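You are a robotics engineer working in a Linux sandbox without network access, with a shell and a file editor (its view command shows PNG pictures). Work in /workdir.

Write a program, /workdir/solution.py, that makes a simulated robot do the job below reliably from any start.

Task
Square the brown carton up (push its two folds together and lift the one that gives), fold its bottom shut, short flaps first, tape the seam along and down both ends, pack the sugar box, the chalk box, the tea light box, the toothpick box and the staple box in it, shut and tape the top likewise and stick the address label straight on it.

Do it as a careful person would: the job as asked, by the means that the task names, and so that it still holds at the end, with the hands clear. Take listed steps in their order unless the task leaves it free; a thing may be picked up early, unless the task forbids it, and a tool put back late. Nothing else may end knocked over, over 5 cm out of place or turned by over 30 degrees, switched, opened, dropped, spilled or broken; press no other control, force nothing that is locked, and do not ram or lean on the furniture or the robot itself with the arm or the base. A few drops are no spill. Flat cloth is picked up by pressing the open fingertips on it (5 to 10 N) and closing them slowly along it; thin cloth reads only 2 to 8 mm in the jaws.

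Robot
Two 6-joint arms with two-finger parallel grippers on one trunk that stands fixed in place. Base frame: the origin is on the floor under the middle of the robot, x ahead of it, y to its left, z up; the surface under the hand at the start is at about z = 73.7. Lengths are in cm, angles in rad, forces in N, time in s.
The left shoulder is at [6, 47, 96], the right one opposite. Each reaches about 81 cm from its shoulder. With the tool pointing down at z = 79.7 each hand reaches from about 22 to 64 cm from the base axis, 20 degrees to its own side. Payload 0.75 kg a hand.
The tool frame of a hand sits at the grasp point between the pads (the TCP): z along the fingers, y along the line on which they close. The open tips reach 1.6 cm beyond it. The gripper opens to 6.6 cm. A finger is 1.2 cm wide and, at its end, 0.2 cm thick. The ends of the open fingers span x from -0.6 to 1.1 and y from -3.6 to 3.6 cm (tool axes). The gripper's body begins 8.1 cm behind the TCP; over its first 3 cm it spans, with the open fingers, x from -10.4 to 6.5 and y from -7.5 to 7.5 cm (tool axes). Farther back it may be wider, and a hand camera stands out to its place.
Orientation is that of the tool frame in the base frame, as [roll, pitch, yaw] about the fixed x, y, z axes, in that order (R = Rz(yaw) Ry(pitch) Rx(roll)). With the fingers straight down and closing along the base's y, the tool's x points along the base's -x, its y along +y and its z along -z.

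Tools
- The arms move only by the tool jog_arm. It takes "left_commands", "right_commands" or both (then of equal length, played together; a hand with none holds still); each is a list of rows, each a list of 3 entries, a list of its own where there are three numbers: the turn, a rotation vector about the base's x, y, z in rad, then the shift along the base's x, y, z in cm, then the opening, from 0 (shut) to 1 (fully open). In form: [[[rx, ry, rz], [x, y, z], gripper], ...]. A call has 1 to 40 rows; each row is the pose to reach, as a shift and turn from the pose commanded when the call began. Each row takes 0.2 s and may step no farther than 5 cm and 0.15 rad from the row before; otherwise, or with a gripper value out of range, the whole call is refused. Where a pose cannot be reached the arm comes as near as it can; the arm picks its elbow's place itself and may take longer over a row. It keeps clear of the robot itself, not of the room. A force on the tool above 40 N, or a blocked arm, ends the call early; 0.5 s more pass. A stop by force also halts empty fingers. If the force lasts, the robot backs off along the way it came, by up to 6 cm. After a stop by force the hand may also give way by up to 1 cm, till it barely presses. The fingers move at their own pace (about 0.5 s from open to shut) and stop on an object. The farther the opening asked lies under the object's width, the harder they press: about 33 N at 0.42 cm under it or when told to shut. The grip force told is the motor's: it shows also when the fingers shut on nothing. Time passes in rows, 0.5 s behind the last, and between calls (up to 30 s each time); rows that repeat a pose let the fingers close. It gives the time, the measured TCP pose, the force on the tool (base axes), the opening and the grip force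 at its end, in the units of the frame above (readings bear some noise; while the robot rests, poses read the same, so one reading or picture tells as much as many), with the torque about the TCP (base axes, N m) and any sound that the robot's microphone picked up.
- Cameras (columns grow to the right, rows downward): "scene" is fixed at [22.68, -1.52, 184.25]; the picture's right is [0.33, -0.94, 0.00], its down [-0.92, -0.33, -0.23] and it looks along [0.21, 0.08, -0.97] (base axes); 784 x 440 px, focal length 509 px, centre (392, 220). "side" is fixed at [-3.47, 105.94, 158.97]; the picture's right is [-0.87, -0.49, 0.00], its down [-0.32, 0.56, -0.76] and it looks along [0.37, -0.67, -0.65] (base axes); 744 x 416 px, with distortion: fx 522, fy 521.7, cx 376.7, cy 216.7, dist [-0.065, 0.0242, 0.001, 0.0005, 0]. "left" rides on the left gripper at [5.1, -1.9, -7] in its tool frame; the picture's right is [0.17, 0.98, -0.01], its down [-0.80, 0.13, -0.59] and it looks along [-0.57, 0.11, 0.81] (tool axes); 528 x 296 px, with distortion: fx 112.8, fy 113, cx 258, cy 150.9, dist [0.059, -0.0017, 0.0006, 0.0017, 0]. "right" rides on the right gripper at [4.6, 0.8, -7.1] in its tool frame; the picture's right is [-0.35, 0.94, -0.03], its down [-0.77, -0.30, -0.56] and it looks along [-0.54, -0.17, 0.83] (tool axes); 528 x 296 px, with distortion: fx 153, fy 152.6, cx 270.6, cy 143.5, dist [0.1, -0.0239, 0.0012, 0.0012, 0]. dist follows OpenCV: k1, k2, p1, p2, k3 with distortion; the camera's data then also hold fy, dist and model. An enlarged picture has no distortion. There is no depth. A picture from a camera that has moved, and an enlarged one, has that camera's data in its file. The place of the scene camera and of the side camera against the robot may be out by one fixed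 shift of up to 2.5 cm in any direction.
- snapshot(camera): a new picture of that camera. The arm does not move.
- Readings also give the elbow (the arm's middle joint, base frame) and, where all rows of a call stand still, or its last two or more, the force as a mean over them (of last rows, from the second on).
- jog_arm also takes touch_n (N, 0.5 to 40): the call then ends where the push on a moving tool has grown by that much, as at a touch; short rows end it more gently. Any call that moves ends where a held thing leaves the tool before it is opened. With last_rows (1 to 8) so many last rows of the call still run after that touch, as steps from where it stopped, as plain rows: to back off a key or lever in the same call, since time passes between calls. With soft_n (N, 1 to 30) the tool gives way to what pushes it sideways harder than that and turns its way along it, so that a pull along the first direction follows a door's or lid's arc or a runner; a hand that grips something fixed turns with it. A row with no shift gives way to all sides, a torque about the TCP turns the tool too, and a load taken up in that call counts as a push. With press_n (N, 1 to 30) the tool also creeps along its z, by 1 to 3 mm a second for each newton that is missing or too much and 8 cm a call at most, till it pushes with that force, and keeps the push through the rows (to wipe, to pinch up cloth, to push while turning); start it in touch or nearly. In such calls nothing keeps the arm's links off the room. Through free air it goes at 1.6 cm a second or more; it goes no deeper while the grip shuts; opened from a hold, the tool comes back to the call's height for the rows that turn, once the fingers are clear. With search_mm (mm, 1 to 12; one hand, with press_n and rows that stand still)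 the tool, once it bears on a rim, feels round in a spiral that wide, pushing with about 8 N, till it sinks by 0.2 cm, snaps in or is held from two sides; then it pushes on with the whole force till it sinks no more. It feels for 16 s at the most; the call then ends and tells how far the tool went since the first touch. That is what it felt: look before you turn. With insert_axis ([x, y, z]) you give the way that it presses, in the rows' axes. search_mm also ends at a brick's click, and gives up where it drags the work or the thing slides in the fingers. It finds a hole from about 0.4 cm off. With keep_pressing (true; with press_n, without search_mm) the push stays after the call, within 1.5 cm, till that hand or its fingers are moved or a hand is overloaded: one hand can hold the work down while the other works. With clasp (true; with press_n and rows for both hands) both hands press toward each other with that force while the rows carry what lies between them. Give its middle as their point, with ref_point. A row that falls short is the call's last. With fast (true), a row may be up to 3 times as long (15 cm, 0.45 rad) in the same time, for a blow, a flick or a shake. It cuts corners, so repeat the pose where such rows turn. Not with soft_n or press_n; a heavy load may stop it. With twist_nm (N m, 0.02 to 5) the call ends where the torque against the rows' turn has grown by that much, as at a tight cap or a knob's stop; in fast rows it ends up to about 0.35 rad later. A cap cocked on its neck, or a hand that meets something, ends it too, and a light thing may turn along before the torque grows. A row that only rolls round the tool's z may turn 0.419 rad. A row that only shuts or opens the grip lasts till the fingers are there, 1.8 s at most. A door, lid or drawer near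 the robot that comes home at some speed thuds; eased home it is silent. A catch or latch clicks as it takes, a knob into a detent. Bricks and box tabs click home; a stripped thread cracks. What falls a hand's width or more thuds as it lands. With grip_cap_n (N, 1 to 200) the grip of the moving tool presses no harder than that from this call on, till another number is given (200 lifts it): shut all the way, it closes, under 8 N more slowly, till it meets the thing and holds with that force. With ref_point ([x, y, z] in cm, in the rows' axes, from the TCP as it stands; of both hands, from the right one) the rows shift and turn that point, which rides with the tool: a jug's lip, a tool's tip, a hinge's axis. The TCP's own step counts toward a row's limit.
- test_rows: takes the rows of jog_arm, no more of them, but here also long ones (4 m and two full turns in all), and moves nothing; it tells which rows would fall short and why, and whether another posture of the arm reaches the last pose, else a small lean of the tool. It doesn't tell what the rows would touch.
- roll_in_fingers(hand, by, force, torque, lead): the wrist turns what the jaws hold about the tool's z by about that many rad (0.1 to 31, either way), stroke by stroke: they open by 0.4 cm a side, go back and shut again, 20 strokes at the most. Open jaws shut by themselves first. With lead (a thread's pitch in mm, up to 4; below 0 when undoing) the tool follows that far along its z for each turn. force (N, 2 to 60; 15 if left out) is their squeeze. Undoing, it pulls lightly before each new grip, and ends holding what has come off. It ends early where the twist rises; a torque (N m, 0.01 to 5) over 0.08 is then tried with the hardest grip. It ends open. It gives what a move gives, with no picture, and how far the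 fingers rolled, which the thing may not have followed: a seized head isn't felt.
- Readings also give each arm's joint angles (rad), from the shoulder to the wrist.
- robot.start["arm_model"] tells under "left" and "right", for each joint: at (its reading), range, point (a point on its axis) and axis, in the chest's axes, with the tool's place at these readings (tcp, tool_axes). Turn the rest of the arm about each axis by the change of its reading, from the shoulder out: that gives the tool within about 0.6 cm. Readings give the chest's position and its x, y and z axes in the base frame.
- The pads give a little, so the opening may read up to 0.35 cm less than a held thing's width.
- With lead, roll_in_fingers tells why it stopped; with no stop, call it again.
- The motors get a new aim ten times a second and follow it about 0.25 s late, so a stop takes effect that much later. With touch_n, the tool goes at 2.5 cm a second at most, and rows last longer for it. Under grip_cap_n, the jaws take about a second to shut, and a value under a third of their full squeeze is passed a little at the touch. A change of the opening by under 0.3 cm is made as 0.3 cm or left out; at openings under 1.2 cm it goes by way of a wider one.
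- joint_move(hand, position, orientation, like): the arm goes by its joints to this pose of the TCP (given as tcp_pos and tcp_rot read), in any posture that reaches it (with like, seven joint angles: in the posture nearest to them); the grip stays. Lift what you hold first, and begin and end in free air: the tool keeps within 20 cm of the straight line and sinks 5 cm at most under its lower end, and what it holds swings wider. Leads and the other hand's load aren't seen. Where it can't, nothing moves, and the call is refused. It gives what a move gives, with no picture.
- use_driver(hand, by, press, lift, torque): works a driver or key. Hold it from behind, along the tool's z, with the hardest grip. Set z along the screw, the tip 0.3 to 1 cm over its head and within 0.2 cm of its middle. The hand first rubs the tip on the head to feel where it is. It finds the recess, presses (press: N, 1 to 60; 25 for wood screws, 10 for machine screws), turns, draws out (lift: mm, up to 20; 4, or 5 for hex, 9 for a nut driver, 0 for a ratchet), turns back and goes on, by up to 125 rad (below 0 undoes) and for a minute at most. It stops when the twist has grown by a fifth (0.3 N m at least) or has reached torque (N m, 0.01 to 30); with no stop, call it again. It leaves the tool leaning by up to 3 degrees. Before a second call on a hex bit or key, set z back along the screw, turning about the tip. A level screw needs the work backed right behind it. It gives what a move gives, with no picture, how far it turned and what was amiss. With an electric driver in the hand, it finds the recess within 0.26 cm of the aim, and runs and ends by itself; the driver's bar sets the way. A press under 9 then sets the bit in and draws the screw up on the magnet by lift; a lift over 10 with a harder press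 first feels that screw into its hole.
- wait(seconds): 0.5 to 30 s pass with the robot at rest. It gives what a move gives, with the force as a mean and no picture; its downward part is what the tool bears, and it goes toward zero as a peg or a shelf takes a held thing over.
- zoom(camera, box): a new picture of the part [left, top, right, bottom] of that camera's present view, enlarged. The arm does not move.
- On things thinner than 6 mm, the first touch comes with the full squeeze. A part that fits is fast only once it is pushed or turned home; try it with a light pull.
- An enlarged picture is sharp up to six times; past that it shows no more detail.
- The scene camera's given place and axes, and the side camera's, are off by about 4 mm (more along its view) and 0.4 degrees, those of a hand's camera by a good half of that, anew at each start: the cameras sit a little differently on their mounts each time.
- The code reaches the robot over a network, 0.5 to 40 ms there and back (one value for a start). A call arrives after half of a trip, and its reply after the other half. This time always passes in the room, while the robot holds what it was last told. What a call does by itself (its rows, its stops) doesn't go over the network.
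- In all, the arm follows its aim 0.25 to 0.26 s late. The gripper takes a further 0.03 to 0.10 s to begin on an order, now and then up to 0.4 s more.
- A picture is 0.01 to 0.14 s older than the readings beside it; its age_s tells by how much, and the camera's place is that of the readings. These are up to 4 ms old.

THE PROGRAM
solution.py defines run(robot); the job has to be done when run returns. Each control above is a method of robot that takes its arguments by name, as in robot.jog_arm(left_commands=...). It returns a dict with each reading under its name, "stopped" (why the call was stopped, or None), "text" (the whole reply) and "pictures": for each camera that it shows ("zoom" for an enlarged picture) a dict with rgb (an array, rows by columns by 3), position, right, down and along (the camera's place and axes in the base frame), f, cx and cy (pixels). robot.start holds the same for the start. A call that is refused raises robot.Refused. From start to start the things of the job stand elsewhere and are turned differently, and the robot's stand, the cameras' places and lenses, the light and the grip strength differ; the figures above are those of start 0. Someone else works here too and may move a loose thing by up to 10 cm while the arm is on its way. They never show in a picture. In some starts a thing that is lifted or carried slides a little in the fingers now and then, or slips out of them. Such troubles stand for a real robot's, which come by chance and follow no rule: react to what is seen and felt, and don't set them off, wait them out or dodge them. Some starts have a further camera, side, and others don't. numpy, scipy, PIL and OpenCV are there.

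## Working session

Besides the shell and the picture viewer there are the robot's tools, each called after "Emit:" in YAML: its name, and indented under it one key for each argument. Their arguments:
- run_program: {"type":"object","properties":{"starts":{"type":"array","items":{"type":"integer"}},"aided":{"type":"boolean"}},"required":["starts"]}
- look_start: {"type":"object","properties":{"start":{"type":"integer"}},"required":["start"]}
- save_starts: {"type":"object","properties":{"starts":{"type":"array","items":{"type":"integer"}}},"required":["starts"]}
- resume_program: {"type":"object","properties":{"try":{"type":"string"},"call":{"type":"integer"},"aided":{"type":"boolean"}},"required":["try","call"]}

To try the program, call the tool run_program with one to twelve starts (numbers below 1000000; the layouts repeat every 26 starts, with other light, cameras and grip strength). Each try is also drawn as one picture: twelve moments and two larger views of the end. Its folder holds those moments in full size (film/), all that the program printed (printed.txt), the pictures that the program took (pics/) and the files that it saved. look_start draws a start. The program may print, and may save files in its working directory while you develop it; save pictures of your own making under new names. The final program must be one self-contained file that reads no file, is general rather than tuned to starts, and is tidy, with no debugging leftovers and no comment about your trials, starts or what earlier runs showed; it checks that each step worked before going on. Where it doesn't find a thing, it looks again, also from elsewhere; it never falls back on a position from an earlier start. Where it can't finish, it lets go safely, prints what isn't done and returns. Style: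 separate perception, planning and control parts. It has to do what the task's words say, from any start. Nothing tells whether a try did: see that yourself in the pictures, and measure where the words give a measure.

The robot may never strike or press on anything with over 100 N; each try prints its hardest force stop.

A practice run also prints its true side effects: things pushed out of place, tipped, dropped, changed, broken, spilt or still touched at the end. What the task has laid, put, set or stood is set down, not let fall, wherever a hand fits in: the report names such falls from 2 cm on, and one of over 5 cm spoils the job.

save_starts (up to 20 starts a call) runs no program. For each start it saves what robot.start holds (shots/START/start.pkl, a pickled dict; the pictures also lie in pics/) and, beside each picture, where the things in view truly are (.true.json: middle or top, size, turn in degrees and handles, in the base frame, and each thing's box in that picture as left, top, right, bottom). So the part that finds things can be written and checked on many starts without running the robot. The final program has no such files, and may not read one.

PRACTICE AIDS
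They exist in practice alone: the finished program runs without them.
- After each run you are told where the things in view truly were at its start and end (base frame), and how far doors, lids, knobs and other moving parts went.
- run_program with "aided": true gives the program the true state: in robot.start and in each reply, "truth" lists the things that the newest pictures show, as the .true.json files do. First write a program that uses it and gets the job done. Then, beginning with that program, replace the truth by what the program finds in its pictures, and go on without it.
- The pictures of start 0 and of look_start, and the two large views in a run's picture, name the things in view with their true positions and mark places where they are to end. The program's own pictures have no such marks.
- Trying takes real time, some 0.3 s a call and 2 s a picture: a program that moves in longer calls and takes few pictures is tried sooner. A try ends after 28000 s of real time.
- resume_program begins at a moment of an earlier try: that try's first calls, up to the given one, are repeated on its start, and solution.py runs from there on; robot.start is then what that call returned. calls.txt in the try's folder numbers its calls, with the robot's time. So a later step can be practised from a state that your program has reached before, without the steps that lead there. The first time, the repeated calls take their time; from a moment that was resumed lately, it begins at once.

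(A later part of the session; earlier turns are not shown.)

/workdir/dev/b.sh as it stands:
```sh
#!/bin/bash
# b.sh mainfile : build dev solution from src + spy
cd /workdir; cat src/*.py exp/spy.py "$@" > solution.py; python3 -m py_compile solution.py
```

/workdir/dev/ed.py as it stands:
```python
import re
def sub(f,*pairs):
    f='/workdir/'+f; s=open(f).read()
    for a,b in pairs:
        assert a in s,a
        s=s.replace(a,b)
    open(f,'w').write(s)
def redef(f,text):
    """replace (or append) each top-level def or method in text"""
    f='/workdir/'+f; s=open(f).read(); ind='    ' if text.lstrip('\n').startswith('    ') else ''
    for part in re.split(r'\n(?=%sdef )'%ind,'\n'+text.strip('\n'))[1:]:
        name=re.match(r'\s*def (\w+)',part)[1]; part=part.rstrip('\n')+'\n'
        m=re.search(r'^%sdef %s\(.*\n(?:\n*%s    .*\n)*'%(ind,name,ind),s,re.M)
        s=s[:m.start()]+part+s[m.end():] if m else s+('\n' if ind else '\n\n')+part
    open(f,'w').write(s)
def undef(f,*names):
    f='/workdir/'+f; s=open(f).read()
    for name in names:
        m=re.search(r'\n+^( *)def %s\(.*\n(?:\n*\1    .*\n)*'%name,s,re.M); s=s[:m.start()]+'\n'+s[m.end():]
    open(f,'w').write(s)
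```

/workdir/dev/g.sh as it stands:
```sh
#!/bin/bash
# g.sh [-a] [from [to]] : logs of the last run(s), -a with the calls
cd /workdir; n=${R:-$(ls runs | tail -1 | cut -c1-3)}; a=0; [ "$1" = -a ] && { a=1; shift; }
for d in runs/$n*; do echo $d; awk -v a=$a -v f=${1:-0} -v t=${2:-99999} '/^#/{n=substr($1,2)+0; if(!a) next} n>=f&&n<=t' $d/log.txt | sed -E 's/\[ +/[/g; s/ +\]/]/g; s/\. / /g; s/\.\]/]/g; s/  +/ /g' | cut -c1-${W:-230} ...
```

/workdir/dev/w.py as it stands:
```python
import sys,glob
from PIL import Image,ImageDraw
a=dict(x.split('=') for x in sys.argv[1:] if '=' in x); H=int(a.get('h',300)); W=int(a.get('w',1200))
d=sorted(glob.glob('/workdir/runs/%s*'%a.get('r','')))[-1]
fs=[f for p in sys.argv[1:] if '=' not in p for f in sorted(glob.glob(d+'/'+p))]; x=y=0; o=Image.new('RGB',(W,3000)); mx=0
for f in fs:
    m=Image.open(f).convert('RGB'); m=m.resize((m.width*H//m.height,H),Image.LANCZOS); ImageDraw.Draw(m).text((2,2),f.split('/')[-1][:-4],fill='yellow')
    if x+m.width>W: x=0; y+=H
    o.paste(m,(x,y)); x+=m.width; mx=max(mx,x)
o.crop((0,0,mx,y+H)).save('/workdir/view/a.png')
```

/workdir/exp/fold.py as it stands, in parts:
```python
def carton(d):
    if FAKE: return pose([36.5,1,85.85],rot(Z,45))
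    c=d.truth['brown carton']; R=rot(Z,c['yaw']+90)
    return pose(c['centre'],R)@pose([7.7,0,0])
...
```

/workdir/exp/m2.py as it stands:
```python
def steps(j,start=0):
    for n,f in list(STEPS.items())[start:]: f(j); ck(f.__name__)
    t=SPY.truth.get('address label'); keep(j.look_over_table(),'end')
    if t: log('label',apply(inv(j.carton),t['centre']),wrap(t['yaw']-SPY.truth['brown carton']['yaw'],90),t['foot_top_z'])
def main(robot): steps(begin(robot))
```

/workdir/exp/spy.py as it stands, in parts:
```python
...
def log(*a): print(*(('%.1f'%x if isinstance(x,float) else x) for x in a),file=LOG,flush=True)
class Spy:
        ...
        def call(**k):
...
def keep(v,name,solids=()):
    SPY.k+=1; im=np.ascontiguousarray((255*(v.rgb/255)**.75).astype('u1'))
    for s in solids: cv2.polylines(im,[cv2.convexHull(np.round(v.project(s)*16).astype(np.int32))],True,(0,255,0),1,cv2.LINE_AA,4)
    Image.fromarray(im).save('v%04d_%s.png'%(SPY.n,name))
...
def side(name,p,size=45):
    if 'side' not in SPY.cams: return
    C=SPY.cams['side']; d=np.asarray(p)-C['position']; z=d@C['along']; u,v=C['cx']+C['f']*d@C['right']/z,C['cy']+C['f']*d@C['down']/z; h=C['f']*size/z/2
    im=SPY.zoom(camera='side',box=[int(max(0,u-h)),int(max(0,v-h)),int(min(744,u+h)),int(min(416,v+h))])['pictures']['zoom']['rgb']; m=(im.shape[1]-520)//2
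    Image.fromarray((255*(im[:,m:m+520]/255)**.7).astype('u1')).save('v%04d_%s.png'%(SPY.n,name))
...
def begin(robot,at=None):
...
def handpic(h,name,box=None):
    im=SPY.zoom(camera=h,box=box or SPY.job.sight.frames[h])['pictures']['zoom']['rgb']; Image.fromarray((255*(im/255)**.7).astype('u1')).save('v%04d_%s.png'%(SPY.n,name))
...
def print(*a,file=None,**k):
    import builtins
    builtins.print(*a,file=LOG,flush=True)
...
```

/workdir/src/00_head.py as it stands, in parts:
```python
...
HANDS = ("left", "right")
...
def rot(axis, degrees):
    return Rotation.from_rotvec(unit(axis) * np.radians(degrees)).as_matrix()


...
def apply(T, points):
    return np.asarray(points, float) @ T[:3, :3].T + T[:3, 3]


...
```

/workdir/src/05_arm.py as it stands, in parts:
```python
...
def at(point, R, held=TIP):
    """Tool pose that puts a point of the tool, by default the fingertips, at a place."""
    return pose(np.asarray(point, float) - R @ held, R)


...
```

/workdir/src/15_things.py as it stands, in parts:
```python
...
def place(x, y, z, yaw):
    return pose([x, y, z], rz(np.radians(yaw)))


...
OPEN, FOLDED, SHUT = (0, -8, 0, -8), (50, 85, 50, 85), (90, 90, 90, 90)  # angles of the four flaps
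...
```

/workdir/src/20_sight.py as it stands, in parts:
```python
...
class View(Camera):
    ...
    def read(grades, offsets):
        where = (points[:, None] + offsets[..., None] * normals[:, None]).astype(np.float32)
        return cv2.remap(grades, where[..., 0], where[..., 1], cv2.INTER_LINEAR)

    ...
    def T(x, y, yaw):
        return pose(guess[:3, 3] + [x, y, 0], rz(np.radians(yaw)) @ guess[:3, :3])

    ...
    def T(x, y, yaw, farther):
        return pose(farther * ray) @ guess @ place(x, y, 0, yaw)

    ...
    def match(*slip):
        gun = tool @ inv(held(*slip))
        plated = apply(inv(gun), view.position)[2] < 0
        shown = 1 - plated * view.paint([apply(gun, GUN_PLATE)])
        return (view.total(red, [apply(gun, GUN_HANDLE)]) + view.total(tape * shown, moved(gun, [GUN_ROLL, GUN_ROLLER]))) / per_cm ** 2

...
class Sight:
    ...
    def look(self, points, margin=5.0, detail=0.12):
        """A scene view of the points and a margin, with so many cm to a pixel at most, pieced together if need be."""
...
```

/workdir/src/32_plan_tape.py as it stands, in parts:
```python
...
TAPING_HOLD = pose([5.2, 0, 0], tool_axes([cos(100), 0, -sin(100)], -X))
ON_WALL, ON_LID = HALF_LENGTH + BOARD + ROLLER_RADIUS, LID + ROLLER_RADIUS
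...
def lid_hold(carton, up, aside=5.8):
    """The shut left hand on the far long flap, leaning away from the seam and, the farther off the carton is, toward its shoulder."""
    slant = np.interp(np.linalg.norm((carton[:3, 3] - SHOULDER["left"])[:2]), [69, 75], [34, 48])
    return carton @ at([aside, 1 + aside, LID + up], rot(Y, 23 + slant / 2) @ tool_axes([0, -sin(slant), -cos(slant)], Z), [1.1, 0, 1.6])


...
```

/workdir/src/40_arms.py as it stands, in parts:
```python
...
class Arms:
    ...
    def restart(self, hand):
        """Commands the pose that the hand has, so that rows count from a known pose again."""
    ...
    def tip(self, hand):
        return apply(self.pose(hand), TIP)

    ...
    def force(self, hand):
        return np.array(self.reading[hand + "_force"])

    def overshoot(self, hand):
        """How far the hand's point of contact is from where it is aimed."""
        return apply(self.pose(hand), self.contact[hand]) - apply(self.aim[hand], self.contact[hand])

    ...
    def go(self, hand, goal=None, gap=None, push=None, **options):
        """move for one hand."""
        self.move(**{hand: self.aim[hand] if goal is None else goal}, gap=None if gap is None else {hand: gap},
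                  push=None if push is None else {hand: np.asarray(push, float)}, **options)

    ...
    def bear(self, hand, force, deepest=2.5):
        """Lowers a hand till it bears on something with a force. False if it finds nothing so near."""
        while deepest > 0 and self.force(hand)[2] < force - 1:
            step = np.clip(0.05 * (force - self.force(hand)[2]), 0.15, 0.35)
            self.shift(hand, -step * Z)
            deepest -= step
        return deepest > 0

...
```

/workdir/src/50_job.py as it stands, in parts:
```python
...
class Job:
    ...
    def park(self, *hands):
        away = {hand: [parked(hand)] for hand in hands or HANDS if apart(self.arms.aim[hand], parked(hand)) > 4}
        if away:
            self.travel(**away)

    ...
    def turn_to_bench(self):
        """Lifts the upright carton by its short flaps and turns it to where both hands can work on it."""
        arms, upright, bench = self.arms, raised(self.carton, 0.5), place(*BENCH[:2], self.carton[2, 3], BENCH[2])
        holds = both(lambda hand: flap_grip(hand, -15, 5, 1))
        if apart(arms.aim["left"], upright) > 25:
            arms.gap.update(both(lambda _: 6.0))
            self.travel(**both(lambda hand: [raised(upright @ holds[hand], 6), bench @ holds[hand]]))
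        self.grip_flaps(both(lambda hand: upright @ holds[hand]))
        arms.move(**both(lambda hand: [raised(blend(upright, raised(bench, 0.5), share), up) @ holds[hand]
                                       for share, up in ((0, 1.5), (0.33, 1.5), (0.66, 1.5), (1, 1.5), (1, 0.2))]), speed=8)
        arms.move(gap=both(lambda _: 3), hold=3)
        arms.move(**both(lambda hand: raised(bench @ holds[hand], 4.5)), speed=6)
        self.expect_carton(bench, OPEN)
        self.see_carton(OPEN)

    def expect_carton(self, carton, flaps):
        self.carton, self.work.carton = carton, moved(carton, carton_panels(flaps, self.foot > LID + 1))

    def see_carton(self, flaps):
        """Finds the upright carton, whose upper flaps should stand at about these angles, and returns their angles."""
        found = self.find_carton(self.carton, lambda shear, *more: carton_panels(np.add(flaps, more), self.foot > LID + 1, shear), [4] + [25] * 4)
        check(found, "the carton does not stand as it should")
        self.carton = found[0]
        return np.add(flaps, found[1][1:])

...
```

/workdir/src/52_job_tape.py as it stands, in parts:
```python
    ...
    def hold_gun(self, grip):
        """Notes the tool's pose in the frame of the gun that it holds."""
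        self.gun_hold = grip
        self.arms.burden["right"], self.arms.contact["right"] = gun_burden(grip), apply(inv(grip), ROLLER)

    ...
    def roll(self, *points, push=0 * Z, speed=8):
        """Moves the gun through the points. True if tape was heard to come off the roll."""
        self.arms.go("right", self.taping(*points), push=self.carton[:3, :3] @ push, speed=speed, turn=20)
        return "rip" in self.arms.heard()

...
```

```bash
cd /workdir && python3 - <<'E'
exec(open('dev/ed.py').read())
sub('src/50_job.py',('''        self.expect_carton(bench, OPEN)
        self.see_carton(OPEN)''','''        self.expect_carton(bench, OPEN)
        self.park()
        self.see_carton(OPEN)'''))
E
R=109_start3 W=200 dev/g.sh -a 478 552 | sed 's/ o [0-9.]* / /; s/bb90 fb90 lb90 lw[0-9]* rb90//'
```

```text
runs/109_start3
#478 r [43.5 -31.4 115.1] e [0.1 -0 -0.7] F [4 3 -3] | bt49 C[41.8 3.9 79.1] -50 90
#479 r [43.1 -31.4 122] e [-0 0.1 -0.2] F [-4 -2 -4] | C[41.8 3.9 79.1] -50 90
#480 r [43.1 -31.4 122.1] e [-0 0.1 -0.1] F [-4 -1 -4] | C[41.8 3.9 79.1] -50 90
#481 l [30.4 4.1 95.3] e [-0.3 -0.1 0.1] F [1 0 2] r [56.1 -23 106] e [-0 0.1 -0.4] F [-4 -1 -3] o 2.2 | bt49 fb90 ft53 lb90 lt89 lw88 C[41.8 3.9 79.1] -50 90
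#482 l [30.5 4.1 87.2] e [-0.3 -0.2 0.1] F [1 -1 4] | bt58 fb90 ft64 lb90 lt89 lw88 C[41.8 3.9 79.1] -50 90
#483 l [30.1 4.1 84.7] e [-0.6 -0.2 -0] F [0 -4 12] | bt90 fb90 ft90 lb90 lt90 lw88 C[41.8 3.9 79.1] -50 90
#484 r [57.5 -25 89] e [-0.1 -0.1 -0.2] F [-3 -2 -1] | bt90 fb90 ft90 lb90 lt90 lw88 C[41.8 3.9 79.1] -50 90
#487 r [57.6 -24.7 86.7] e [-0.2 0.1 -0.3] F [-3 -1 0] | bt90 ft90 lb90 lt90 lw88 C[41.8 3.9 79.1] -50 90
#488 r [56.7 -23.2 86.5] e [-0.5 1 -0.2] F [3 -2 -2] | bt90 fb90 ft90 lb90 lt90 lw88 C[41.8 3.9 79.1] -50 90
 !488 heard: rip
#489 r [56.5 -23.5 86.4] e [-0.1 0 -0.3] F [5 -4 -4] | bt90 fb90 ft90 lb90 lt90 lw88 C[41.8 3.9 79.1] -50 90
#490 r [56.5 -23.7 86.7] e [-0.1 -0.1 -0.3] F [7 -3 -12] | bt90 fb90 ft90 lb90 lt90 lw88 C[41.8 3.9 79.1] -50 90
#491 r [56.7 -23.9 87] e [-0.1 -0.2 -0.3] F [8 -3 -10] | bt90 fb90 ft90 lb90 lt90 lw88 C[41.8 3.9 79.1] -50 90
 !491 heard: rip
r-_R
#492 r [57.4 -24.7 86.5] e [-0.2 0 -0.2] F [-2 -2 -1] | bt90 ft90 lb90 lt90 lw88 C[41.8 3.9 79.1] -50 90
#493 r [43 -7.3 106.4] e [-0.1 0.1 -0.4] F [0 1 -9] | bt90 fb90 ft90 lb90 lt90 lw88 C[41.8 3.9 79.1] -50 90
#495 r [42.9 -7.2 106] e [0 0 -0.2] F [-2 -4 -2] | bt90 fb90 ft90 lb90 lt90 lw88 C[41.8 3.9 79.1] -50 90
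#496 r [43 -7.2 105.5] e [0.1 0.1 -0.6] F [-1 0 -2] | bt90 fb90 ft90 lb90 lt90 lw88 C[41.8 3.9 79.1] -50 90
#497 r [42.9 -7.2 105.3] e [-0 0 -0.3] F [1 1 2] | bt90 fb90 ft90 lb90 lt90 lw88 C[41.8 3.9 79.1] -50 90
 !497 heard: rip
#498 r [41.1 -5.2 105.3] e [0.2 -0.3 0] F [-3 -4 6] | bt90 fb90 ft90 lb90 lt90 lw88 C[41.8 3.9 79.1] -50 90
 !498 heard: rip
#499 r [39.2 -2.8 105.2] e [0.3 -0.3 -0.1] F [-1 -3 5] | bt90 fb90 ft90 lb90 lt90 lw88 C[41.8 3.9 79.1] -50 90
 !499 heard: rip
#500 r [37.2 -0.4 105.3] e [0.2 -0.3 0] F [-1 -5 4] | bt90 fb90 ft90 lb90 lt90 lw88 C[41.8 3.9 79.1] -50 90
 !500 heard: rip
-rRRR
#501 r [37.2 -0.5 106.7] e [-0.1 0.1 -0.5] F [2 2 -9] | bt90 fb90 ft90 lb90 lt90 lw88 C[41.8 3.9 79.1] -50 90
#502 l [30.6 4.3 86.5] e [-0.1 0 -0.2] F [0 -1 -2] | bt90 ft90 lb90 lt90 lw88 rt90 C[41.7 3.9 79.1] -50 90
#503 l [25.5 10.4 97.2] e [-0.1 -0.1 -0] F [3 -3 -1] | bt90 ft90 lb90 lt90 lw88 rt90 C[41.7 3.9 79.1] -50 90
#504 l [23.3 13.4 94.5] e [-0 -0.1 0.1] F [-2 2 -1] | bt90 ft90 lb90 lt90 lw88 rt90 C[41.7 3.9 79.1] -50 90
#505 l [25.9 10.4 92.6] e [-0.1 0.1 0.1] F [-2 4 0] | bt90 ft90 lb90 lt90 lw88 rt90 C[41.7 3.9 79.1] -50 90
#506 l [27.9 8 80.4] e [-0 -0 -0] F [-2 4 2] | bt90 fb90 ft90 lb90 lt90 lw88 C[41.7 3.9 79.1] -50 90
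#507 l [39.4 -5.8 80.6] e [-0 -0.1 0.2] F [-5 8 0] r [48.8 -14.4 106.9] e [-0.1 -0.1 -0.3] F [-1 -1 -7] o 2.2 | bt90 fb90 ft90 lb90 lt90 lw88 C[53.4 -9.7 79.1] -52 90
#508 l [38.5 -4.7 80.5] e [0 -0.2 0.1] F [5 -8 -3] | bt90 fb90 ft90 lb90 lt90 lw88 C[53.4 -9.7 79.1] -52 90
#509 l [37.5 -3.4 92.6] e [-0 0 0.2] F [0 -1 -4] | bt90 ft90 lb90 lt90 lw88 rt90 C[53.4 -9.7 79.1] -52 90
#511 l [48.2 -5.6 85] e [0.1 0.1 -0] F [-3 3 2] | bb90 bt90 fb90 ft90 lb90 lt90 lw88 C[53.4 -9.7 79.1] -52 90
#512 l [48.3 -5.5 84.9] e [0.2 0.1 -0.1] F [2 -2 10] | bb90 bt90 fb90 ft90 lb90 lt90 lw88 C[53.4 -9.7 79.1] -52 90
#513 l [48.3 -5.5 84.9] e [0.2 0.1 0.1] F [-1 2 13] | bb90 bt90 fb90 ft90 lb90 lt90 lw88 C[53.4 -9.7 79.1] -52 90
#514 l [48.3 -5.5 84.7] e [0.2 0.1 0.1] F [0 0 11] | bb90 bt90 fb90 ft90 lb90 lt90 lw88 C[53.4 -9.7 79.1] -52 90
#515 l [48.3 -5.6 84.7] e [0.2 0.1 0.2] F [-4 5 16] | bb90 bt90 fb90 ft90 lb90 lt90 lw88 C[53.4 -9.7 79.1] -52 90
#516 r [48.3 -13.4 105.9] e [-0 0 -0.3] F [0 -1 -2] | bb90 bt90 fb90 ft90 lb90 lt90 lw88 C[53.4 -9.7 79.1] -52 90
#517 r [48.3 -13.3 105.3] e [-0.1 0.2 -0.9] F [1 0 -1] | bb90 bt90 fb90 ft90 lb90 lt90 lw88 C[53.4 -9.7 79.1] -52 90
#518 r [48.2 -13.3 105.3] e [-0.2 0.1 0] F [-1 -2 6] | bb90 bt90 fb90 ft90 lb90 lt90 lw88 C[53.4 -9.7 79.1] -52 90
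#519 r [48.1 -13.3 105.4] e [-0.2 0.1 0.4] F [-1 -1 8] | bb90 bt90 fb90 ft90 lb90 lt90 lw88 C[53.4 -9.7 79.1] -52 90
#520 r [48.1 -13.4 105.3] e [-0.2 0.1 0.7] F [-1 -1 11] | bb90 bt90 fb90 ft90 lb90 lt90 lw88 C[53.4 -9.7 79.1] -52 90
#521 r [46.7 -11.3 105.3] e [0.4 -0.5 1] F [-2 -2 9] | bb90 bt90 fb90 ft90 lb90 lt90 lw88 C[53.4 -9.7 79.1] -52 90
 !521 heard: rip
#522 r [44.7 -8.7 105.3] e [0.4 -0.5 1] F [-1 -4 9] | bb90 bt90 fb90 ft90 lb90 lt90 lw88 C[53.4 -9.7 79.1] -52 90
 !522 heard: rip
#523 r [42.8 -6 105.3] e [0.5 -0.4 0.9] F [-1 -4 11] | bb90 bt90 fb90 ft90 lb90 lt90 lw88 C[53.4 -9.7 79.1] -52 90
 !523 heard: rip
----RRR
#524 l [48.2 -5 84.8] e [0 0.6 -2.2] F [8 -6 -10] | bb90 bt90 fb90 ft90 lb90 lt90 lw88 C[53.3 -9.1 79.1] -50 90
#525 l [52.6 -6.9 87.4] e [-0.3 0.1 -0.6] F [-9 5 -1] | bb90 bt90 fb90 ft90 lb90 lt90 lw88 C[57.8 -11.6 82.1] -63 101
 !525 heard: rip
#526 r [29.2 12.6 88.3] e [-0.1 -0.1 -0.3] F [-2 -6 -2] | bb90 bt90 fb90 ft90 lb90 lt90 lw88 C[58.3 -11.1 81.8] -62 100
 !526 heard: snap
#527 l [47.7 -10.7 84.9] e [0.2 0.3 -0.1] F [-1 2 3] | bb90 bt90 fb90 ft90 lb90 lt90 lw88 C[52.2 -15.5 79.1] -60 90
#528 l [47.7 -10.7 84.8] e [0.3 0.3 -0.2] F [-1 2 12] | bb90 bt90 fb90 ft90 lb90 lt90 lw88 C[52.2 -15.6 79.1] -60 90
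#529 l [47.7 -10.7 84.8] e [0.3 0.3 -0] F [0 3 11] | bb90 bt90 fb90 ft90 lb90 lt90 lw88 C[52.2 -15.6 79.1] -60 90
#530 l [47.7 -10.8 84.7] e [0.2 0.3 0] F [-3 5 16] | bb90 bt90 fb90 ft90 lb90 lt90 lw88 C[52.2 -15.6 79.1] -60 90
#532 r [29 12.4 88.2] e [-0.2 -0 -0.4] F [-1 -4 -1] | bb90 bt90 fb90 ft90 lb90 lt90 lw88 C[52.2 -15.6 79.1] -60 90
#533 r [31.6 11.1 88] e [2.2 -1.1 -0.6] F [1 3 -3] | bb90 bt90 fb90 ft90 lb90 lt90 lw88 C[52.2 -15.6 79.1] -60 90
#534 r [31.4 10 87.9] e [0.8 -0.7 -0.7] F [-2 6 -9] | bb90 bt90 fb90 ft90 lb90 lt90 lw88 C[52.2 -15.6 79.1] -60 90
#535 r [31.2 9.8 88] e [0.1 -0.2 -0.6] F [-2 8 -9] | bb90 bt90 fb90 ft90 lb90 lt90 lw88 C[52.2 -15.6 79.1] -60 90
#536 r [31.6 9.4 88] e [0.3 -0.3 -0.6] F [-2 7 -10] | bb90 bt90 fb90 ft90 lb90 lt90 lw88 C[52.2 -15.6 79.1] -60 90
#537 r [31.6 9.2 88] e [0.1 -0.3 -0.6] F [-3 8 -10] | bb90 bt90 fb90 ft90 lb90 lt90 lw88 C[52.2 -15.6 79.1] -60 90
#538 r [31.8 8.9 86.8] e [-0.1 -0.1 -0.2] F [-4 0 -1] | bb90 bt90 fb90 ft90 lb90 lt90 lw88 C[52.2 -15.6 79.1] -60 90
#539 r [31.9 8.9 85.2] e [-0.1 -0 -0.2] F [-5 0 -1] | bb90 bt90 fb90 ft90 lb90 lt90 lw88 C[52.2 -15.6 79.1] -60 90
-----__
Trying again: the tape did not stick.
#540 l [47.7 -10.8 84.8] e [0.2 0.2 0.1] F [-1 0 1] r [31.8 9 85.1] e [-0.1 0 -0.3] F [-1 -1 -2] o 2.2 | bb90 bt90 fb90 ft90 lb90 lt90 lw88 C[52.2 -15.6 79.1] -60 90
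#541 l [47.3 -11.3 85.7] e [-0.1 -0.2 1] F [0 1 4] | bt90 fb90 ft90 lb90 lt90 lw88 C[52.4 -15.6 79.1] -60 90
#542 l [47.4 -6.3 92.1] e [0.2 0.3 -2.1] F [5 -6 -9] | bb90 bt90 fb90 ft90 lb90 lt90 lw88 C[54.9 -9.3 87.2] -49 106
 !542 heard: rip
#543 r [29.5 7.8 87.3] e [-1.2 0.4 -0.5] F [-1 8 -10] | bb90 bt90 fb90 ft90 lb90 lt90 lw88 C[55.1 -9.4 87.7] -50 109
#544 l [53.5 3.3 88.1] e [43.5 -72.7 -17.9] F [-4 3 -2] | bt90 fb90 ft90 lb90 lt90 lw88 C[60.5 1.9 82.1] -37 102
 !544 stopped in row 6 (left hand): the arm was blocked (hand on something outside); the command heard: snap
#545 | bt90 fb90 ft90 lb90 lt90 lw88 C[60.2 1.7 81.7] -38 100
#546 l [49.6 63.2 99.1] e [39.6 -12.8 -6.9] F [6 5 -4] r [60.1 -27.6 95.8] e [50.1 48.4 -10.2] F [4 2 -6] o 2.2 | bt90 fb90 ft90 lb90 lt90 lw88 C[50.9 68.3 91.8] 23 113
 !546 right hand out of reach, approached as far as the arm can: row 18 (row 18: the arm can't take that pose from this posture; short by 0.6 cm and 0.035 rad) [0.57, 0.26, 1.48, -0.51, 1.26, 0.06] [0
#547 | bt90 fb90 ft90 lb90 lt90 lw88 C[50.5 68.3 91.3] 23 113
#548 | bt90 fb90 ft90 lb90 lt90 lw88 C[50.4 68.3 91.2] 23 113
#549 l [9.9 75.9 105.7] e [-0.1 -0.1 -0.3] F [1 4 2] r [10 -76 106] e [0 0 -0] F [0 -1 -6] o 2.2 | C[7.6 72.1 15.4] 67 180
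 !549 heard: thud, thud
 fit#550 None | C[7.6 72.1 15.4] 67 180
 fit#552 None | C[7.6 72.1 15.4] 67 180
Trying again: the carton does not stand as it should.
```

```bash
cd /workdir; ls runs/109_start3/film; ls runs/109_start3/v05*; python3 dev/w.py r=109_start3 h=400 'v0510*' 'v0531*'
```

```text
00_0s.png
01_50s.png
02_98s.png
03_129s.png
04_196s.png
05_286s.png
06_407s.png
07_564s.png
08_780s.png
09_913s.png
10_1082s.png
11_1235s.png
runs/109_start3/v0510_carton.png
runs/109_start3/v0531_gun.png
runs/109_start3/v0550_carton.png
runs/109_start3/v0552_carton.png
runs/109_start3/v0565_carton.png
runs/109_start3/v0567_carton.png
```

View /workdir/view/a.png

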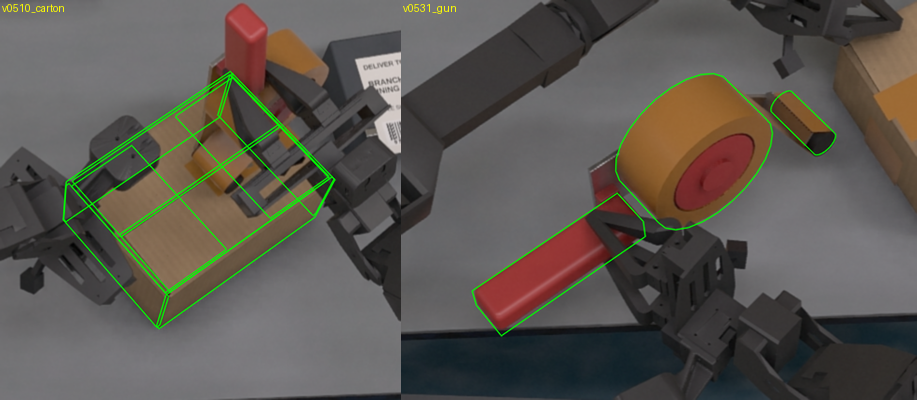

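```bash
cd /workdir && cat > exp/m3.py <<'E'
def main(robot):
    j=begin(robot,('109_start3',462)); j.arms.reading=robot.start
    p=j.arms.tip('left'); side('s',p,16); handpic('left','h'); keep(j.sight.look([p[None]],7),'top')
E
dev/b.sh exp/m2.py exp/m3.py
```

```text
(no output)
```

Emit:
resume_program:
  try: "109_start3"
  call: 524
  aided: true

```text
start 3: the program ran to its end; ended at 1144 s after 3 calls; force stops 0; side effects: branch carton front top is still touched; tape gun is still touched; picture: runs/110_start3/film.png
truly, at the start (base frame, cm): brown carton middle [39.0, 9.3, 74.0], turned -56.0 degrees; sugar box middle [34.4, 45.6, 75.7], turned -15.0 degrees; brown carton inside top [35.3, 6.8, 81.7], turned -56.0 degrees; chalk box middle [34.4, 27.1, 75.0], turned -79.0 degrees; tea light box middle [50.9, 36.8, 75.6], turned -113.0 degrees; toothpick box middle [47.9, 48.5, 75.6], turned -28.0 degrees; staple box middle [62.4, 36.9, 75.2], turned -117.0 degrees; address label middle [58.9, -36.9, 81.4], turned -78.0 degrees; brown carton front bottom flap middle [31.6, 4.4, 74.0], turned to 0.0 degrees (shut 90.0, open 0.0); brown carton back bottom flap middle [40.0, -8.1, 75.0], turned to 0.0 degrees (shut 90.0, open 0.0); brown carton left bottom flap middle [30.3, 7.1, 74.7], turned to 0.0 degrees (shut 90.0, open 0.0); brown carton back wall middle [47.4, -3.1, 75.0], turned to 178.0 degrees (shut 90.0, open 0.0); brown carton left wall middle [37.3, 11.8, 74.7], turned to 2.0 degrees (shut 90.0, open 0.0); brown carton front top flap middle [46.4, 14.3, 74.0], turned to 0.0 degrees (shut 90.0, open 0.0); brown carton back top flap middle [54.7, 1.9, 75.0], turned to 0.0 degrees (shut 90.0, open 0.0); brown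 carton left top flap middle [44.3, 16.6, 74.7], turned to 0.0 degrees (shut 90.0, open 0.0)
truly, at the end (base frame, cm): brown carton middle [53.3, -9.1, 79.1], turned -50.0 degrees; sugar box middle [46.5, -14.9, 76.0], turned -139.0 degrees; brown carton inside top [47.4, -14.0, 74.6], turned -50.0 degrees; chalk box middle [46.8, -14.7, 78.9], turned -139.0 degrees; tea light box middle [50.9, -19.6, 76.3], turned 38.0 degrees; toothpick box middle [41.9, -8.7, 76.3], turned -138.0 degrees; staple box middle [48.7, -13.2, 81.3], turned 42.0 degrees; address label middle [58.9, -36.9, 81.4], turned -78.0 degrees; brown carton left top flap middle [43.4, -8.9, 83.8], turned to 90.0 degrees (shut 90.0, open 0.0); red tape gun middle [43.6, -9.0, 100.4], turned -55.0 degrees; brown carton front top flap middle [50.4, -11.6, 84.2], turned to 90.3 degrees (shut 90.0, open 0.0); brown carton left wall middle [40.8, -6.1, 79.1], turned to 87.5 degrees (shut 90.0, open 0.0); brown carton left bottom flap middle [43.4, -8.9, 74.4], turned to 89.7 degrees (shut 90.0, open 0.0); brown carton back top flap middle [44.9, -17.0, 84.2], turned to 90.3 degrees (shut 90.0, open 0.0); brown carton front bottom flap middle [50.4, -11.6, 74.0], turned to 90.0 degrees (shut 90.0, open 0.0); brown carton right top flap middle [51.9, -19.7, 83.8], turned to 90.0 degrees (shut 90.0, open 0.0)
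truly, parts that move: brown carton front bottom flap turns from 90 (shut) to 0 (open) degrees: 0 at the start, 0 to 90.3 on the way, 90 at the end; brown carton back bottom flap turns from 90 (shut) to 0 (open) degrees: 0 at the start, -0.3 to 90.3 on the way, 90 at the end; brown carton left bottom flap turns from 90 (shut) to 0 (open) degrees: 0 at the start, -13.4 to 129.8 on the way, 89.7 at the end; brown carton back wall turns from 90 (shut) to 0 (open) degrees: 178 at the start, 45 to 178 on the way, 92.5 at the end; brown carton left wall turns from 90 (shut) to 0 (open) degrees: 2 at the start, 2 to 135 on the way, 87.5 at the end; brown carton front top flap turns from 90 (shut) to 0 (open) degrees: 0 at the start, -12.6 to 90.3 on the way, 90.3 at the end; brown carton back top flap turns from 90 (shut) to 0 (open) degrees: 0 at the start, -100.4 to 90.3 on the way, 90.3 at the end; brown carton left top flap turns from 90 (shut) to 0 (open) degrees: 0 at the start, -12.7 to 129.9 on the way, 90 at the end
```

```bash
cd /workdir && python3 dev/w.py h=400 w=1450 'v0*'
```

```text
(no output)
```

View /workdir/view/a.png

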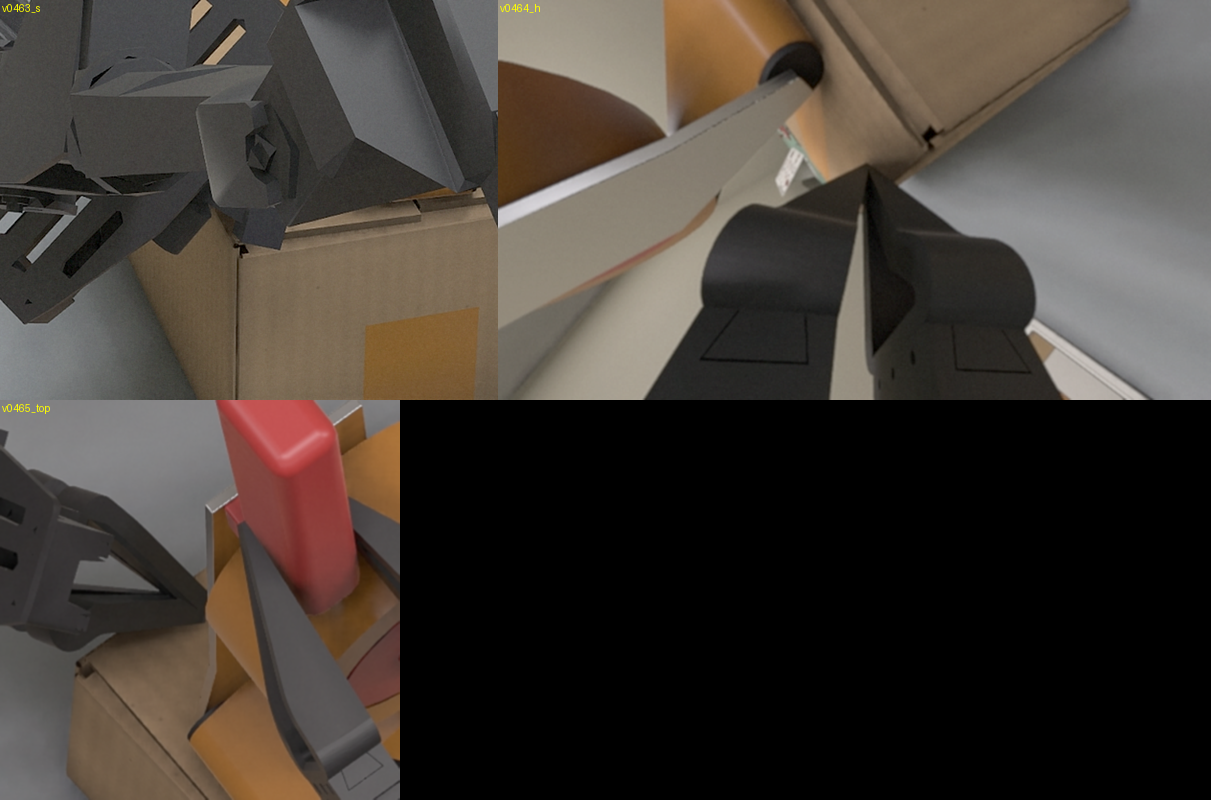

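```bash
cd /workdir && cat > /tmp/b.py <<'E'
import re,glob
for f in sorted(glob.glob('/workdir/runs/09[3-9]*/log.txt')+glob.glob('/workdir/runs/10*/log.txt')):
    L=[l for l in open(f)]
    idx=[i for i,l in enumerate(L) if re.match(r'^[-r]*[R_]{3}S?$',l.strip())]
    for i in idx[1::2]:
        out=[]
        for l in L[i-22:i+32]:
            m=re.match(r'#(\d+) ([lr]) \[(.*?)\] e \[(.*?)\] F \[(.*?)\] o (\S+).*C\[(.*?)\]',l)
            if m and m[2]=='l' and float(m[6])<1: out.append('%s/%s'%(m[3].split()[2][1:],m[5].split()[2]))
            elif m and m[2]=='r':
                c='(%s)'%','.join(m[7].split()[:2])
                if c not in out: out.append(c)
        print(f.split('/')[3],' '.join(out))
E
python3 /tmp/b.py; grep -n -E "def near_flap_push" -A7 src/30_plan.py
```

```text
109_start10 2.9/2 2.6/12 2.6/14 (39.1,-14.1) 4.9/-2 5.9/-1 (39.1,-14.2) 3./2 2.6/10 2.5/12 2.5/15 (39.2,-14.3) 4.9/-3 12.9/-4 05.9/2
109_start19 00.3/-3 3./2 2.6/11 2.6/13 (39.1,-14.1) (39.,-14.1) 4.8/-4 5.9/0 2.8/2 2.5/11 2.5/13 (39.1,-14.2) 4.8/-4 12.5/-3 05.9/2
109_start3 9.9/-3 2.4/1 2.1/11 2.1/14 (41.4,-14.6) (41.3,-14.6) 4.2/-3 5.3/-1 (41.3,-14.7) 2.2/2 2.2/11 2.2/13 (41.4,-14.7) 4.3/-3 12.5/-3 06.1/2
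109_start3 2.6/-4 5./2 4.9/10 4.9/13 4.7/11 4.7/16 (53.4,-9.7) 4.8/-10 7.4/-1 (58.3,-11.1) 4.9/3 4.8/12 4.8/11 4.7/16 (52.2,-15.6) 4.8/1 (55.1,-9.4)
109_start8 9.1/-2 1.4/2 1.3/12 1.3/14 (39.,-13.1) 3.6/-2 4.5/-1 1.4/2 1.4/13 1.3/15 (39.,-13.2) 3.4/-4 11.4/-2 05.9/1 7.3/0
330:def near_flap_push(angle):
331-    lean, radius = np.interp(angle, [-70, -18, 10, 65], [42, 18, 18, 35]), np.interp(angle, [-76, -56], [9.5, 5.6])
332-    R = rot(Z, -45) @ tool_axes([0, sin(lean), -cos(lean)], -Z)
333-    return at(apply(pose([-HALF_WIDTH, 8.5, LONG_HINGE], rot(Y, angle)), [-BOARD / 2, 0, radius]), R, [-0.6, -3.3 * np.sign(R[0, 1]), 1.6])
334-
335-
336-def pivoting(hand, ground, x, z, out, pitch=14, lean=30):
337-    """A shut hand with its fingertips at an end wall of the carton, which stands over a place on the table."""
```

```bash
cd /workdir && cat > exp/m3.py <<'E'
def main(robot):
    j=begin(robot,('109_start3',462)); A=j.arms; A.reading=robot.start; SPY.n=510
    A.gap.update(left=0,right=0); j.hold_gun(TAPING_HOLD); j.gun_seat=TAPING_HOLD; j.work.gun=None
    for h in HANDS: A.restart(h)
    j.carton=place(47.3,-14.4,j.carton[2,3],38); j.see_carton(SHUT)
    log(A.aim['left'][:3,3],lid_hold(j.carton,0)[:3,:3]*10)
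    def test(f,T):
        A.go('left',[T(3),T(0)],push=0*Z,speed=8); z0=A.tip('left')[2]; A.go('left',push=-f*Z,hold=3); A.bear('left',f-3); A.call('wait',seconds=6)
        z1,F=A.tip('left')[2],A.force('left')[2]
        A.go('left',T(2),push=0*Z,speed=6); e=A.overshoot('left')[2]; log('TEST',f,'%.2f %.2f'%(z0,z1),F,'after',e,A.force('left')[2]); return e<-1
    for f in (12,15,18,21,24,28):
        if test(f,lambda up: lid_hold(j.carton,up)): break
    else: return
    j.roll((-1,ON_LID-0.5,10,0),push=-14*Z,speed=3)
    for f in (5,10,15,20):
        A.go('left',push=f*Z); log('PULL',f,A.overshoot('left'))
        if A.overshoot('left')[2]>0: break
E
dev/b.sh exp/m2.py exp/m3.py
```

```text
(no output)
```

Emit:
resume_program:
  try: "109_start3"
  call: 510
  aided: true

```text
start 3: the program ran to its end; ended at 1174 s after 30 calls; force stops 0; side effects: branch carton front top is still touched; tape gun is still touched; picture: runs/111_start3/film.png
truly, at the start (base frame, cm): brown carton middle [39.0, 9.3, 74.0], turned -56.0 degrees; sugar box middle [34.4, 45.6, 75.7], turned -15.0 degrees; brown carton inside top [35.3, 6.8, 81.7], turned -56.0 degrees; chalk box middle [34.4, 27.1, 75.0], turned -79.0 degrees; tea light box middle [50.9, 36.8, 75.6], turned -113.0 degrees; toothpick box middle [47.9, 48.5, 75.6], turned -28.0 degrees; staple box middle [62.4, 36.9, 75.2], turned -117.0 degrees; address label middle [58.9, -36.9, 81.4], turned -78.0 degrees; brown carton front bottom flap middle [31.6, 4.4, 74.0], turned to 0.0 degrees (shut 90.0, open 0.0); brown carton back bottom flap middle [40.0, -8.1, 75.0], turned to 0.0 degrees (shut 90.0, open 0.0); brown carton left bottom flap middle [30.3, 7.1, 74.7], turned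 to 0.0 degrees (shut 90.0, open 0.0); brown carton back wall middle [47.4, -3.1, 75.0], turned to 178.0 degrees (shut 90.0, open 0.0); brown carton left wall middle [37.3, 11.8, 74.7], turned to 2.0 degrees (shut 90.0, open 0.0); brown carton front top flap middle [46.4, 14.3, 74.0], turned to 0.0 degrees (shut 90.0, open 0.0); brown carton back top flap middle [54.7, 1.9, 75.0], turned to 0.0 degrees (shut 90.0, open 0.0); brown carton left top flap middle [44.3, 16.6, 74.7], turned to 0.0 degrees (shut 90.0, open 0.0)
truly, at the end (base frame, cm): brown carton middle [53.3, -9.3, 80.5], turned -52.0 degrees; sugar box middle [46.5, -14.7, 76.6], turned -142.0 degrees; brown carton inside top [47.6, -13.8, 75.3], turned -52.0 degrees; chalk box middle [46.5, -14.6, 79.5], turned -142.0 degrees; tea light box middle [50.7, -19.6, 76.9], turned 36.0 degrees; toothpick box middle [42.1, -8.3, 76.9], turned -140.0 degrees; staple box middle [48.4, -13.3, 82.1], turned 40.0 degrees; address label middle [58.9, -36.9, 81.4], turned -78.0 degrees; brown carton left top flap middle [43.0, -9.0, 84.4], turned to 90.0 degrees (shut 90.0, open 0.0); brown carton front top flap middle [49.9, -11.9, 85.1], turned to 90.3 degrees (shut 90.0, open 0.0); red tape gun middle [49.5, -17.7, 101.0], turned -85.0 degrees; brown carton left wall middle [40.9, -5.8, 79.8], turned to 87.5 degrees (shut 90.0, open 0.0); brown carton left bottom flap middle [43.7, -8.5, 75.1], turned to 89.7 degrees (shut 90.0, open 0.0); brown carton back top flap middle [44.2, -17.1, 84.4], turned to 90.3 degrees (shut 90.0, open 0.0); brown carton front bottom flap middle [50.6, -11.4, 75.1], turned to 90.0 degrees (shut 90.0, open 0.0); brown carton back bottom flap middle [45.0, -16.6, 74.4], turned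 to 90.0 degrees (shut 90.0, open 0.0)
truly, parts that move: brown carton front bottom flap turns from 90 (shut) to 0 (open) degrees: 0 at the start, 0 to 90.3 on the way, 90 at the end; brown carton back bottom flap turns from 90 (shut) to 0 (open) degrees: 0 at the start, -0.3 to 90.3 on the way, 90 at the end; brown carton left bottom flap turns from 90 (shut) to 0 (open) degrees: 0 at the start, -13.4 to 129.8 on the way, 89.7 at the end; brown carton back wall turns from 90 (shut) to 0 (open) degrees: 178 at the start, 45 to 178 on the way, 92.5 at the end; brown carton left wall turns from 90 (shut) to 0 (open) degrees: 2 at the start, 2 to 135 on the way, 87.5 at the end; brown carton front top flap turns from 90 (shut) to 0 (open) degrees: 0 at the start, -12.6 to 90.3 on the way, 90.3 at the end; brown carton back top flap turns from 90 (shut) to 0 (open) degrees: 0 at the start, -100.4 to 90.3 on the way, 90.3 at the end; brown carton left top flap turns from 90 (shut) to 0 (open) degrees: 0 at the start, -12.7 to 129.9 on the way, 90 at the end
```

```bash
cd /workdir && dev/g.sh; dev/g.sh -a | tail -9 | sed 's/|.*C/C/'
```

```text
runs/111_start3
MOVED#511 brown carton [41.8 3.9 79.1] [53.4 -9.7 79.1]
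[37 -2.8 93.7] [[-8.3 5.5 0.4]
 [2.4 4.3 -8.7]
 [-5 -7.2 -4.9]]
TEST 12 85.08 84.95 8.7 after -0.2 -4.1
TEST 15 85.39 84.87 12.2 after 0.1 -3.4
TEST 18 85.03 84.72 16.6 after -1.0 -7.1
PULL 5 [-0.4 0.2 -1.1]
PULL 10 [-0.4 0.2 -1]
PULL 15 [-0.3 0.2 -1]
PULL 20 [-0.3 0.2 -1]
#536 r [48.9 -14.2 105.8] e [-0 0.2 1.9] F [3 2 13] o 2.2 C[53.3 -9.2 80.3] -52 94
#537 l [47.8 -5.5 85.9] e [-0.4 0.2 -1.1] F [4 -3 -15] o 0.0 C[53.2 -9.2 80.2] -52 94
PULL 5 [-0.4 0.2 -1.1]
#538 l [47.8 -5.5 85.9] e [-0.4 0.2 -1] F [6 -6 -17] o 0.0 C[53.3 -9.3 80.3] -52 95
PULL 10 [-0.4 0.2 -1]
#539 l [47.8 -5.5 86] e [-0.3 0.2 -1] F [5 -4 -18] o 0.0 C[53.3 -9.3 80.4] -52 95
PULL 15 [-0.3 0.2 -1]
#540 l [47.9 -5.5 86] e [-0.3 0.2 -1] F [3 -4 -19] o 0.0 C[53.3 -9.3 80.5] -52 95
PULL 20 [-0.3 0.2 -1]
```

```bash
cd /workdir && python3 - <<'E'
s=open('exp/m3.py').read()
s=s[:s.index('    for f in (12,15')]+'''    for roll in (-55,-35,-18):
      for f in (18,22,26):
        T=lambda up: at(apply(lid_hold(j.carton,up),[1.1,0,1.6]),lid_hold(j.carton,up)[:3,:3]@rot(Z,-roll),[1.1,0,1.6])
        if f==18: log(T(0)[2,:3]*10)
        if test(f,T): return
'''
open('exp/m3.py','w').write(s.replace('e<-1','e<-.7'))
E
dev/b.sh exp/m2.py exp/m3.py
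```

```text
(no output)
```

Emit:
resume_program:
  try: "109_start3"
  call: 510
  aided: true

```text
start 3: the program ran to its end; ended at 1254 s after 57 calls; force stops 0; side effects: tape gun is still touched; picture: runs/112_start3/film.png
truly, at the start (base frame, cm): brown carton middle [39.0, 9.3, 74.0], turned -56.0 degrees; sugar box middle [34.4, 45.6, 75.7], turned -15.0 degrees; brown carton inside top [35.3, 6.8, 81.7], turned -56.0 degrees; chalk box middle [34.4, 27.1, 75.0], turned -79.0 degrees; tea light box middle [50.9, 36.8, 75.6], turned -113.0 degrees; toothpick box middle [47.9, 48.5, 75.6], turned -28.0 degrees; staple box middle [62.4, 36.9, 75.2], turned -117.0 degrees; address label middle [58.9, -36.9, 81.4], turned -78.0 degrees; brown carton front bottom flap middle [31.6, 4.4, 74.0], turned to 0.0 degrees (shut 90.0, open 0.0); brown carton back bottom flap middle [40.0, -8.1, 75.0], turned to 0.0 degrees (shut 90.0, open 0.0); brown carton left bottom flap middle [30.3, 7.1, 74.7], turned to 0.0 degrees (shut 90.0, open 0.0); brown carton back wall middle [47.4, -3.1, 75.0], turned to 178.0 degrees (shut 90.0, open 0.0); brown carton left wall middle [37.3, 11.8, 74.7], turned to 2.0 degrees (shut 90.0, open 0.0); brown carton front top flap middle [46.4, 14.3, 74.0], turned to 0.0 degrees (shut 90.0, open 0.0); brown carton back top flap middle [54.7, 1.9, 75.0], turned to 0.0 degrees (shut 90.0, open 0.0); brown carton left top flap middle [44.3, 16.6, 74.7], turned to 0.0 degrees (shut 90.0, open 0.0)
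truly, at the end (base frame, cm): brown carton middle [53.4, -9.7, 79.1], turned -52.0 degrees; address label middle [58.9, -36.9, 81.4], turned -78.0 degrees; red tape gun middle [49.8, -17.6, 101.3], turned -66.0 degrees; brown carton left top flap middle [43.4, -9.2, 83.8], turned to 90.0 degrees (shut 90.0, open 0.0); brown carton front top flap middle [50.4, -12.1, 84.2], turned to 90.3 degrees (shut 90.0, open 0.0); brown carton left wall middle [41.0, -6.3, 79.1], turned to 87.5 degrees (shut 90.0, open 0.0); brown carton back top flap middle [44.7, -17.3, 84.2], turned to 90.1 degrees (shut 90.0, open 0.0); brown carton back wall middle [41.7, -19.7, 79.1], turned to 92.5 degrees (shut 90.0, open 0.0); label feeder middle [61.4, -36.3, 77.6], turned -78.0 degrees; leaflet middle [83.2, 16.7, 87.1], turned -86.0 degrees
truly, parts that move: brown carton front bottom flap turns from 90 (shut) to 0 (open) degrees: 0 at the start, 0 to 0 on the way, 0 at the end; brown carton back bottom flap turns from 90 (shut) to 0 (open) degrees: 0 at the start, 0 to 0 on the way, 0 at the end; brown carton left bottom flap turns from 90 (shut) to 0 (open) degrees: 0 at the start, 0 to 0 on the way, 0 at the end; brown carton back wall turns from 90 (shut) to 0 (open) degrees: 178 at the start, 92.5 to 178 on the way, 92.5 at the end; brown carton left wall turns from 90 (shut) to 0 (open) degrees: 2 at the start, 2 to 87.5 on the way, 87.5 at the end; brown carton front top flap turns from 90 (shut) to 0 (open) degrees: 0 at the start, 0 to 90.3 on the way, 90.3 at the end; brown carton back top flap turns from 90 (shut) to 0 (open) degrees: 0 at the start, 0 to 90.3 on the way, 90.1 at the end; brown carton left top flap turns from 90 (shut) to 0 (open) degrees: 0 at the start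, 0 to 90 on the way, 90 at the end
```

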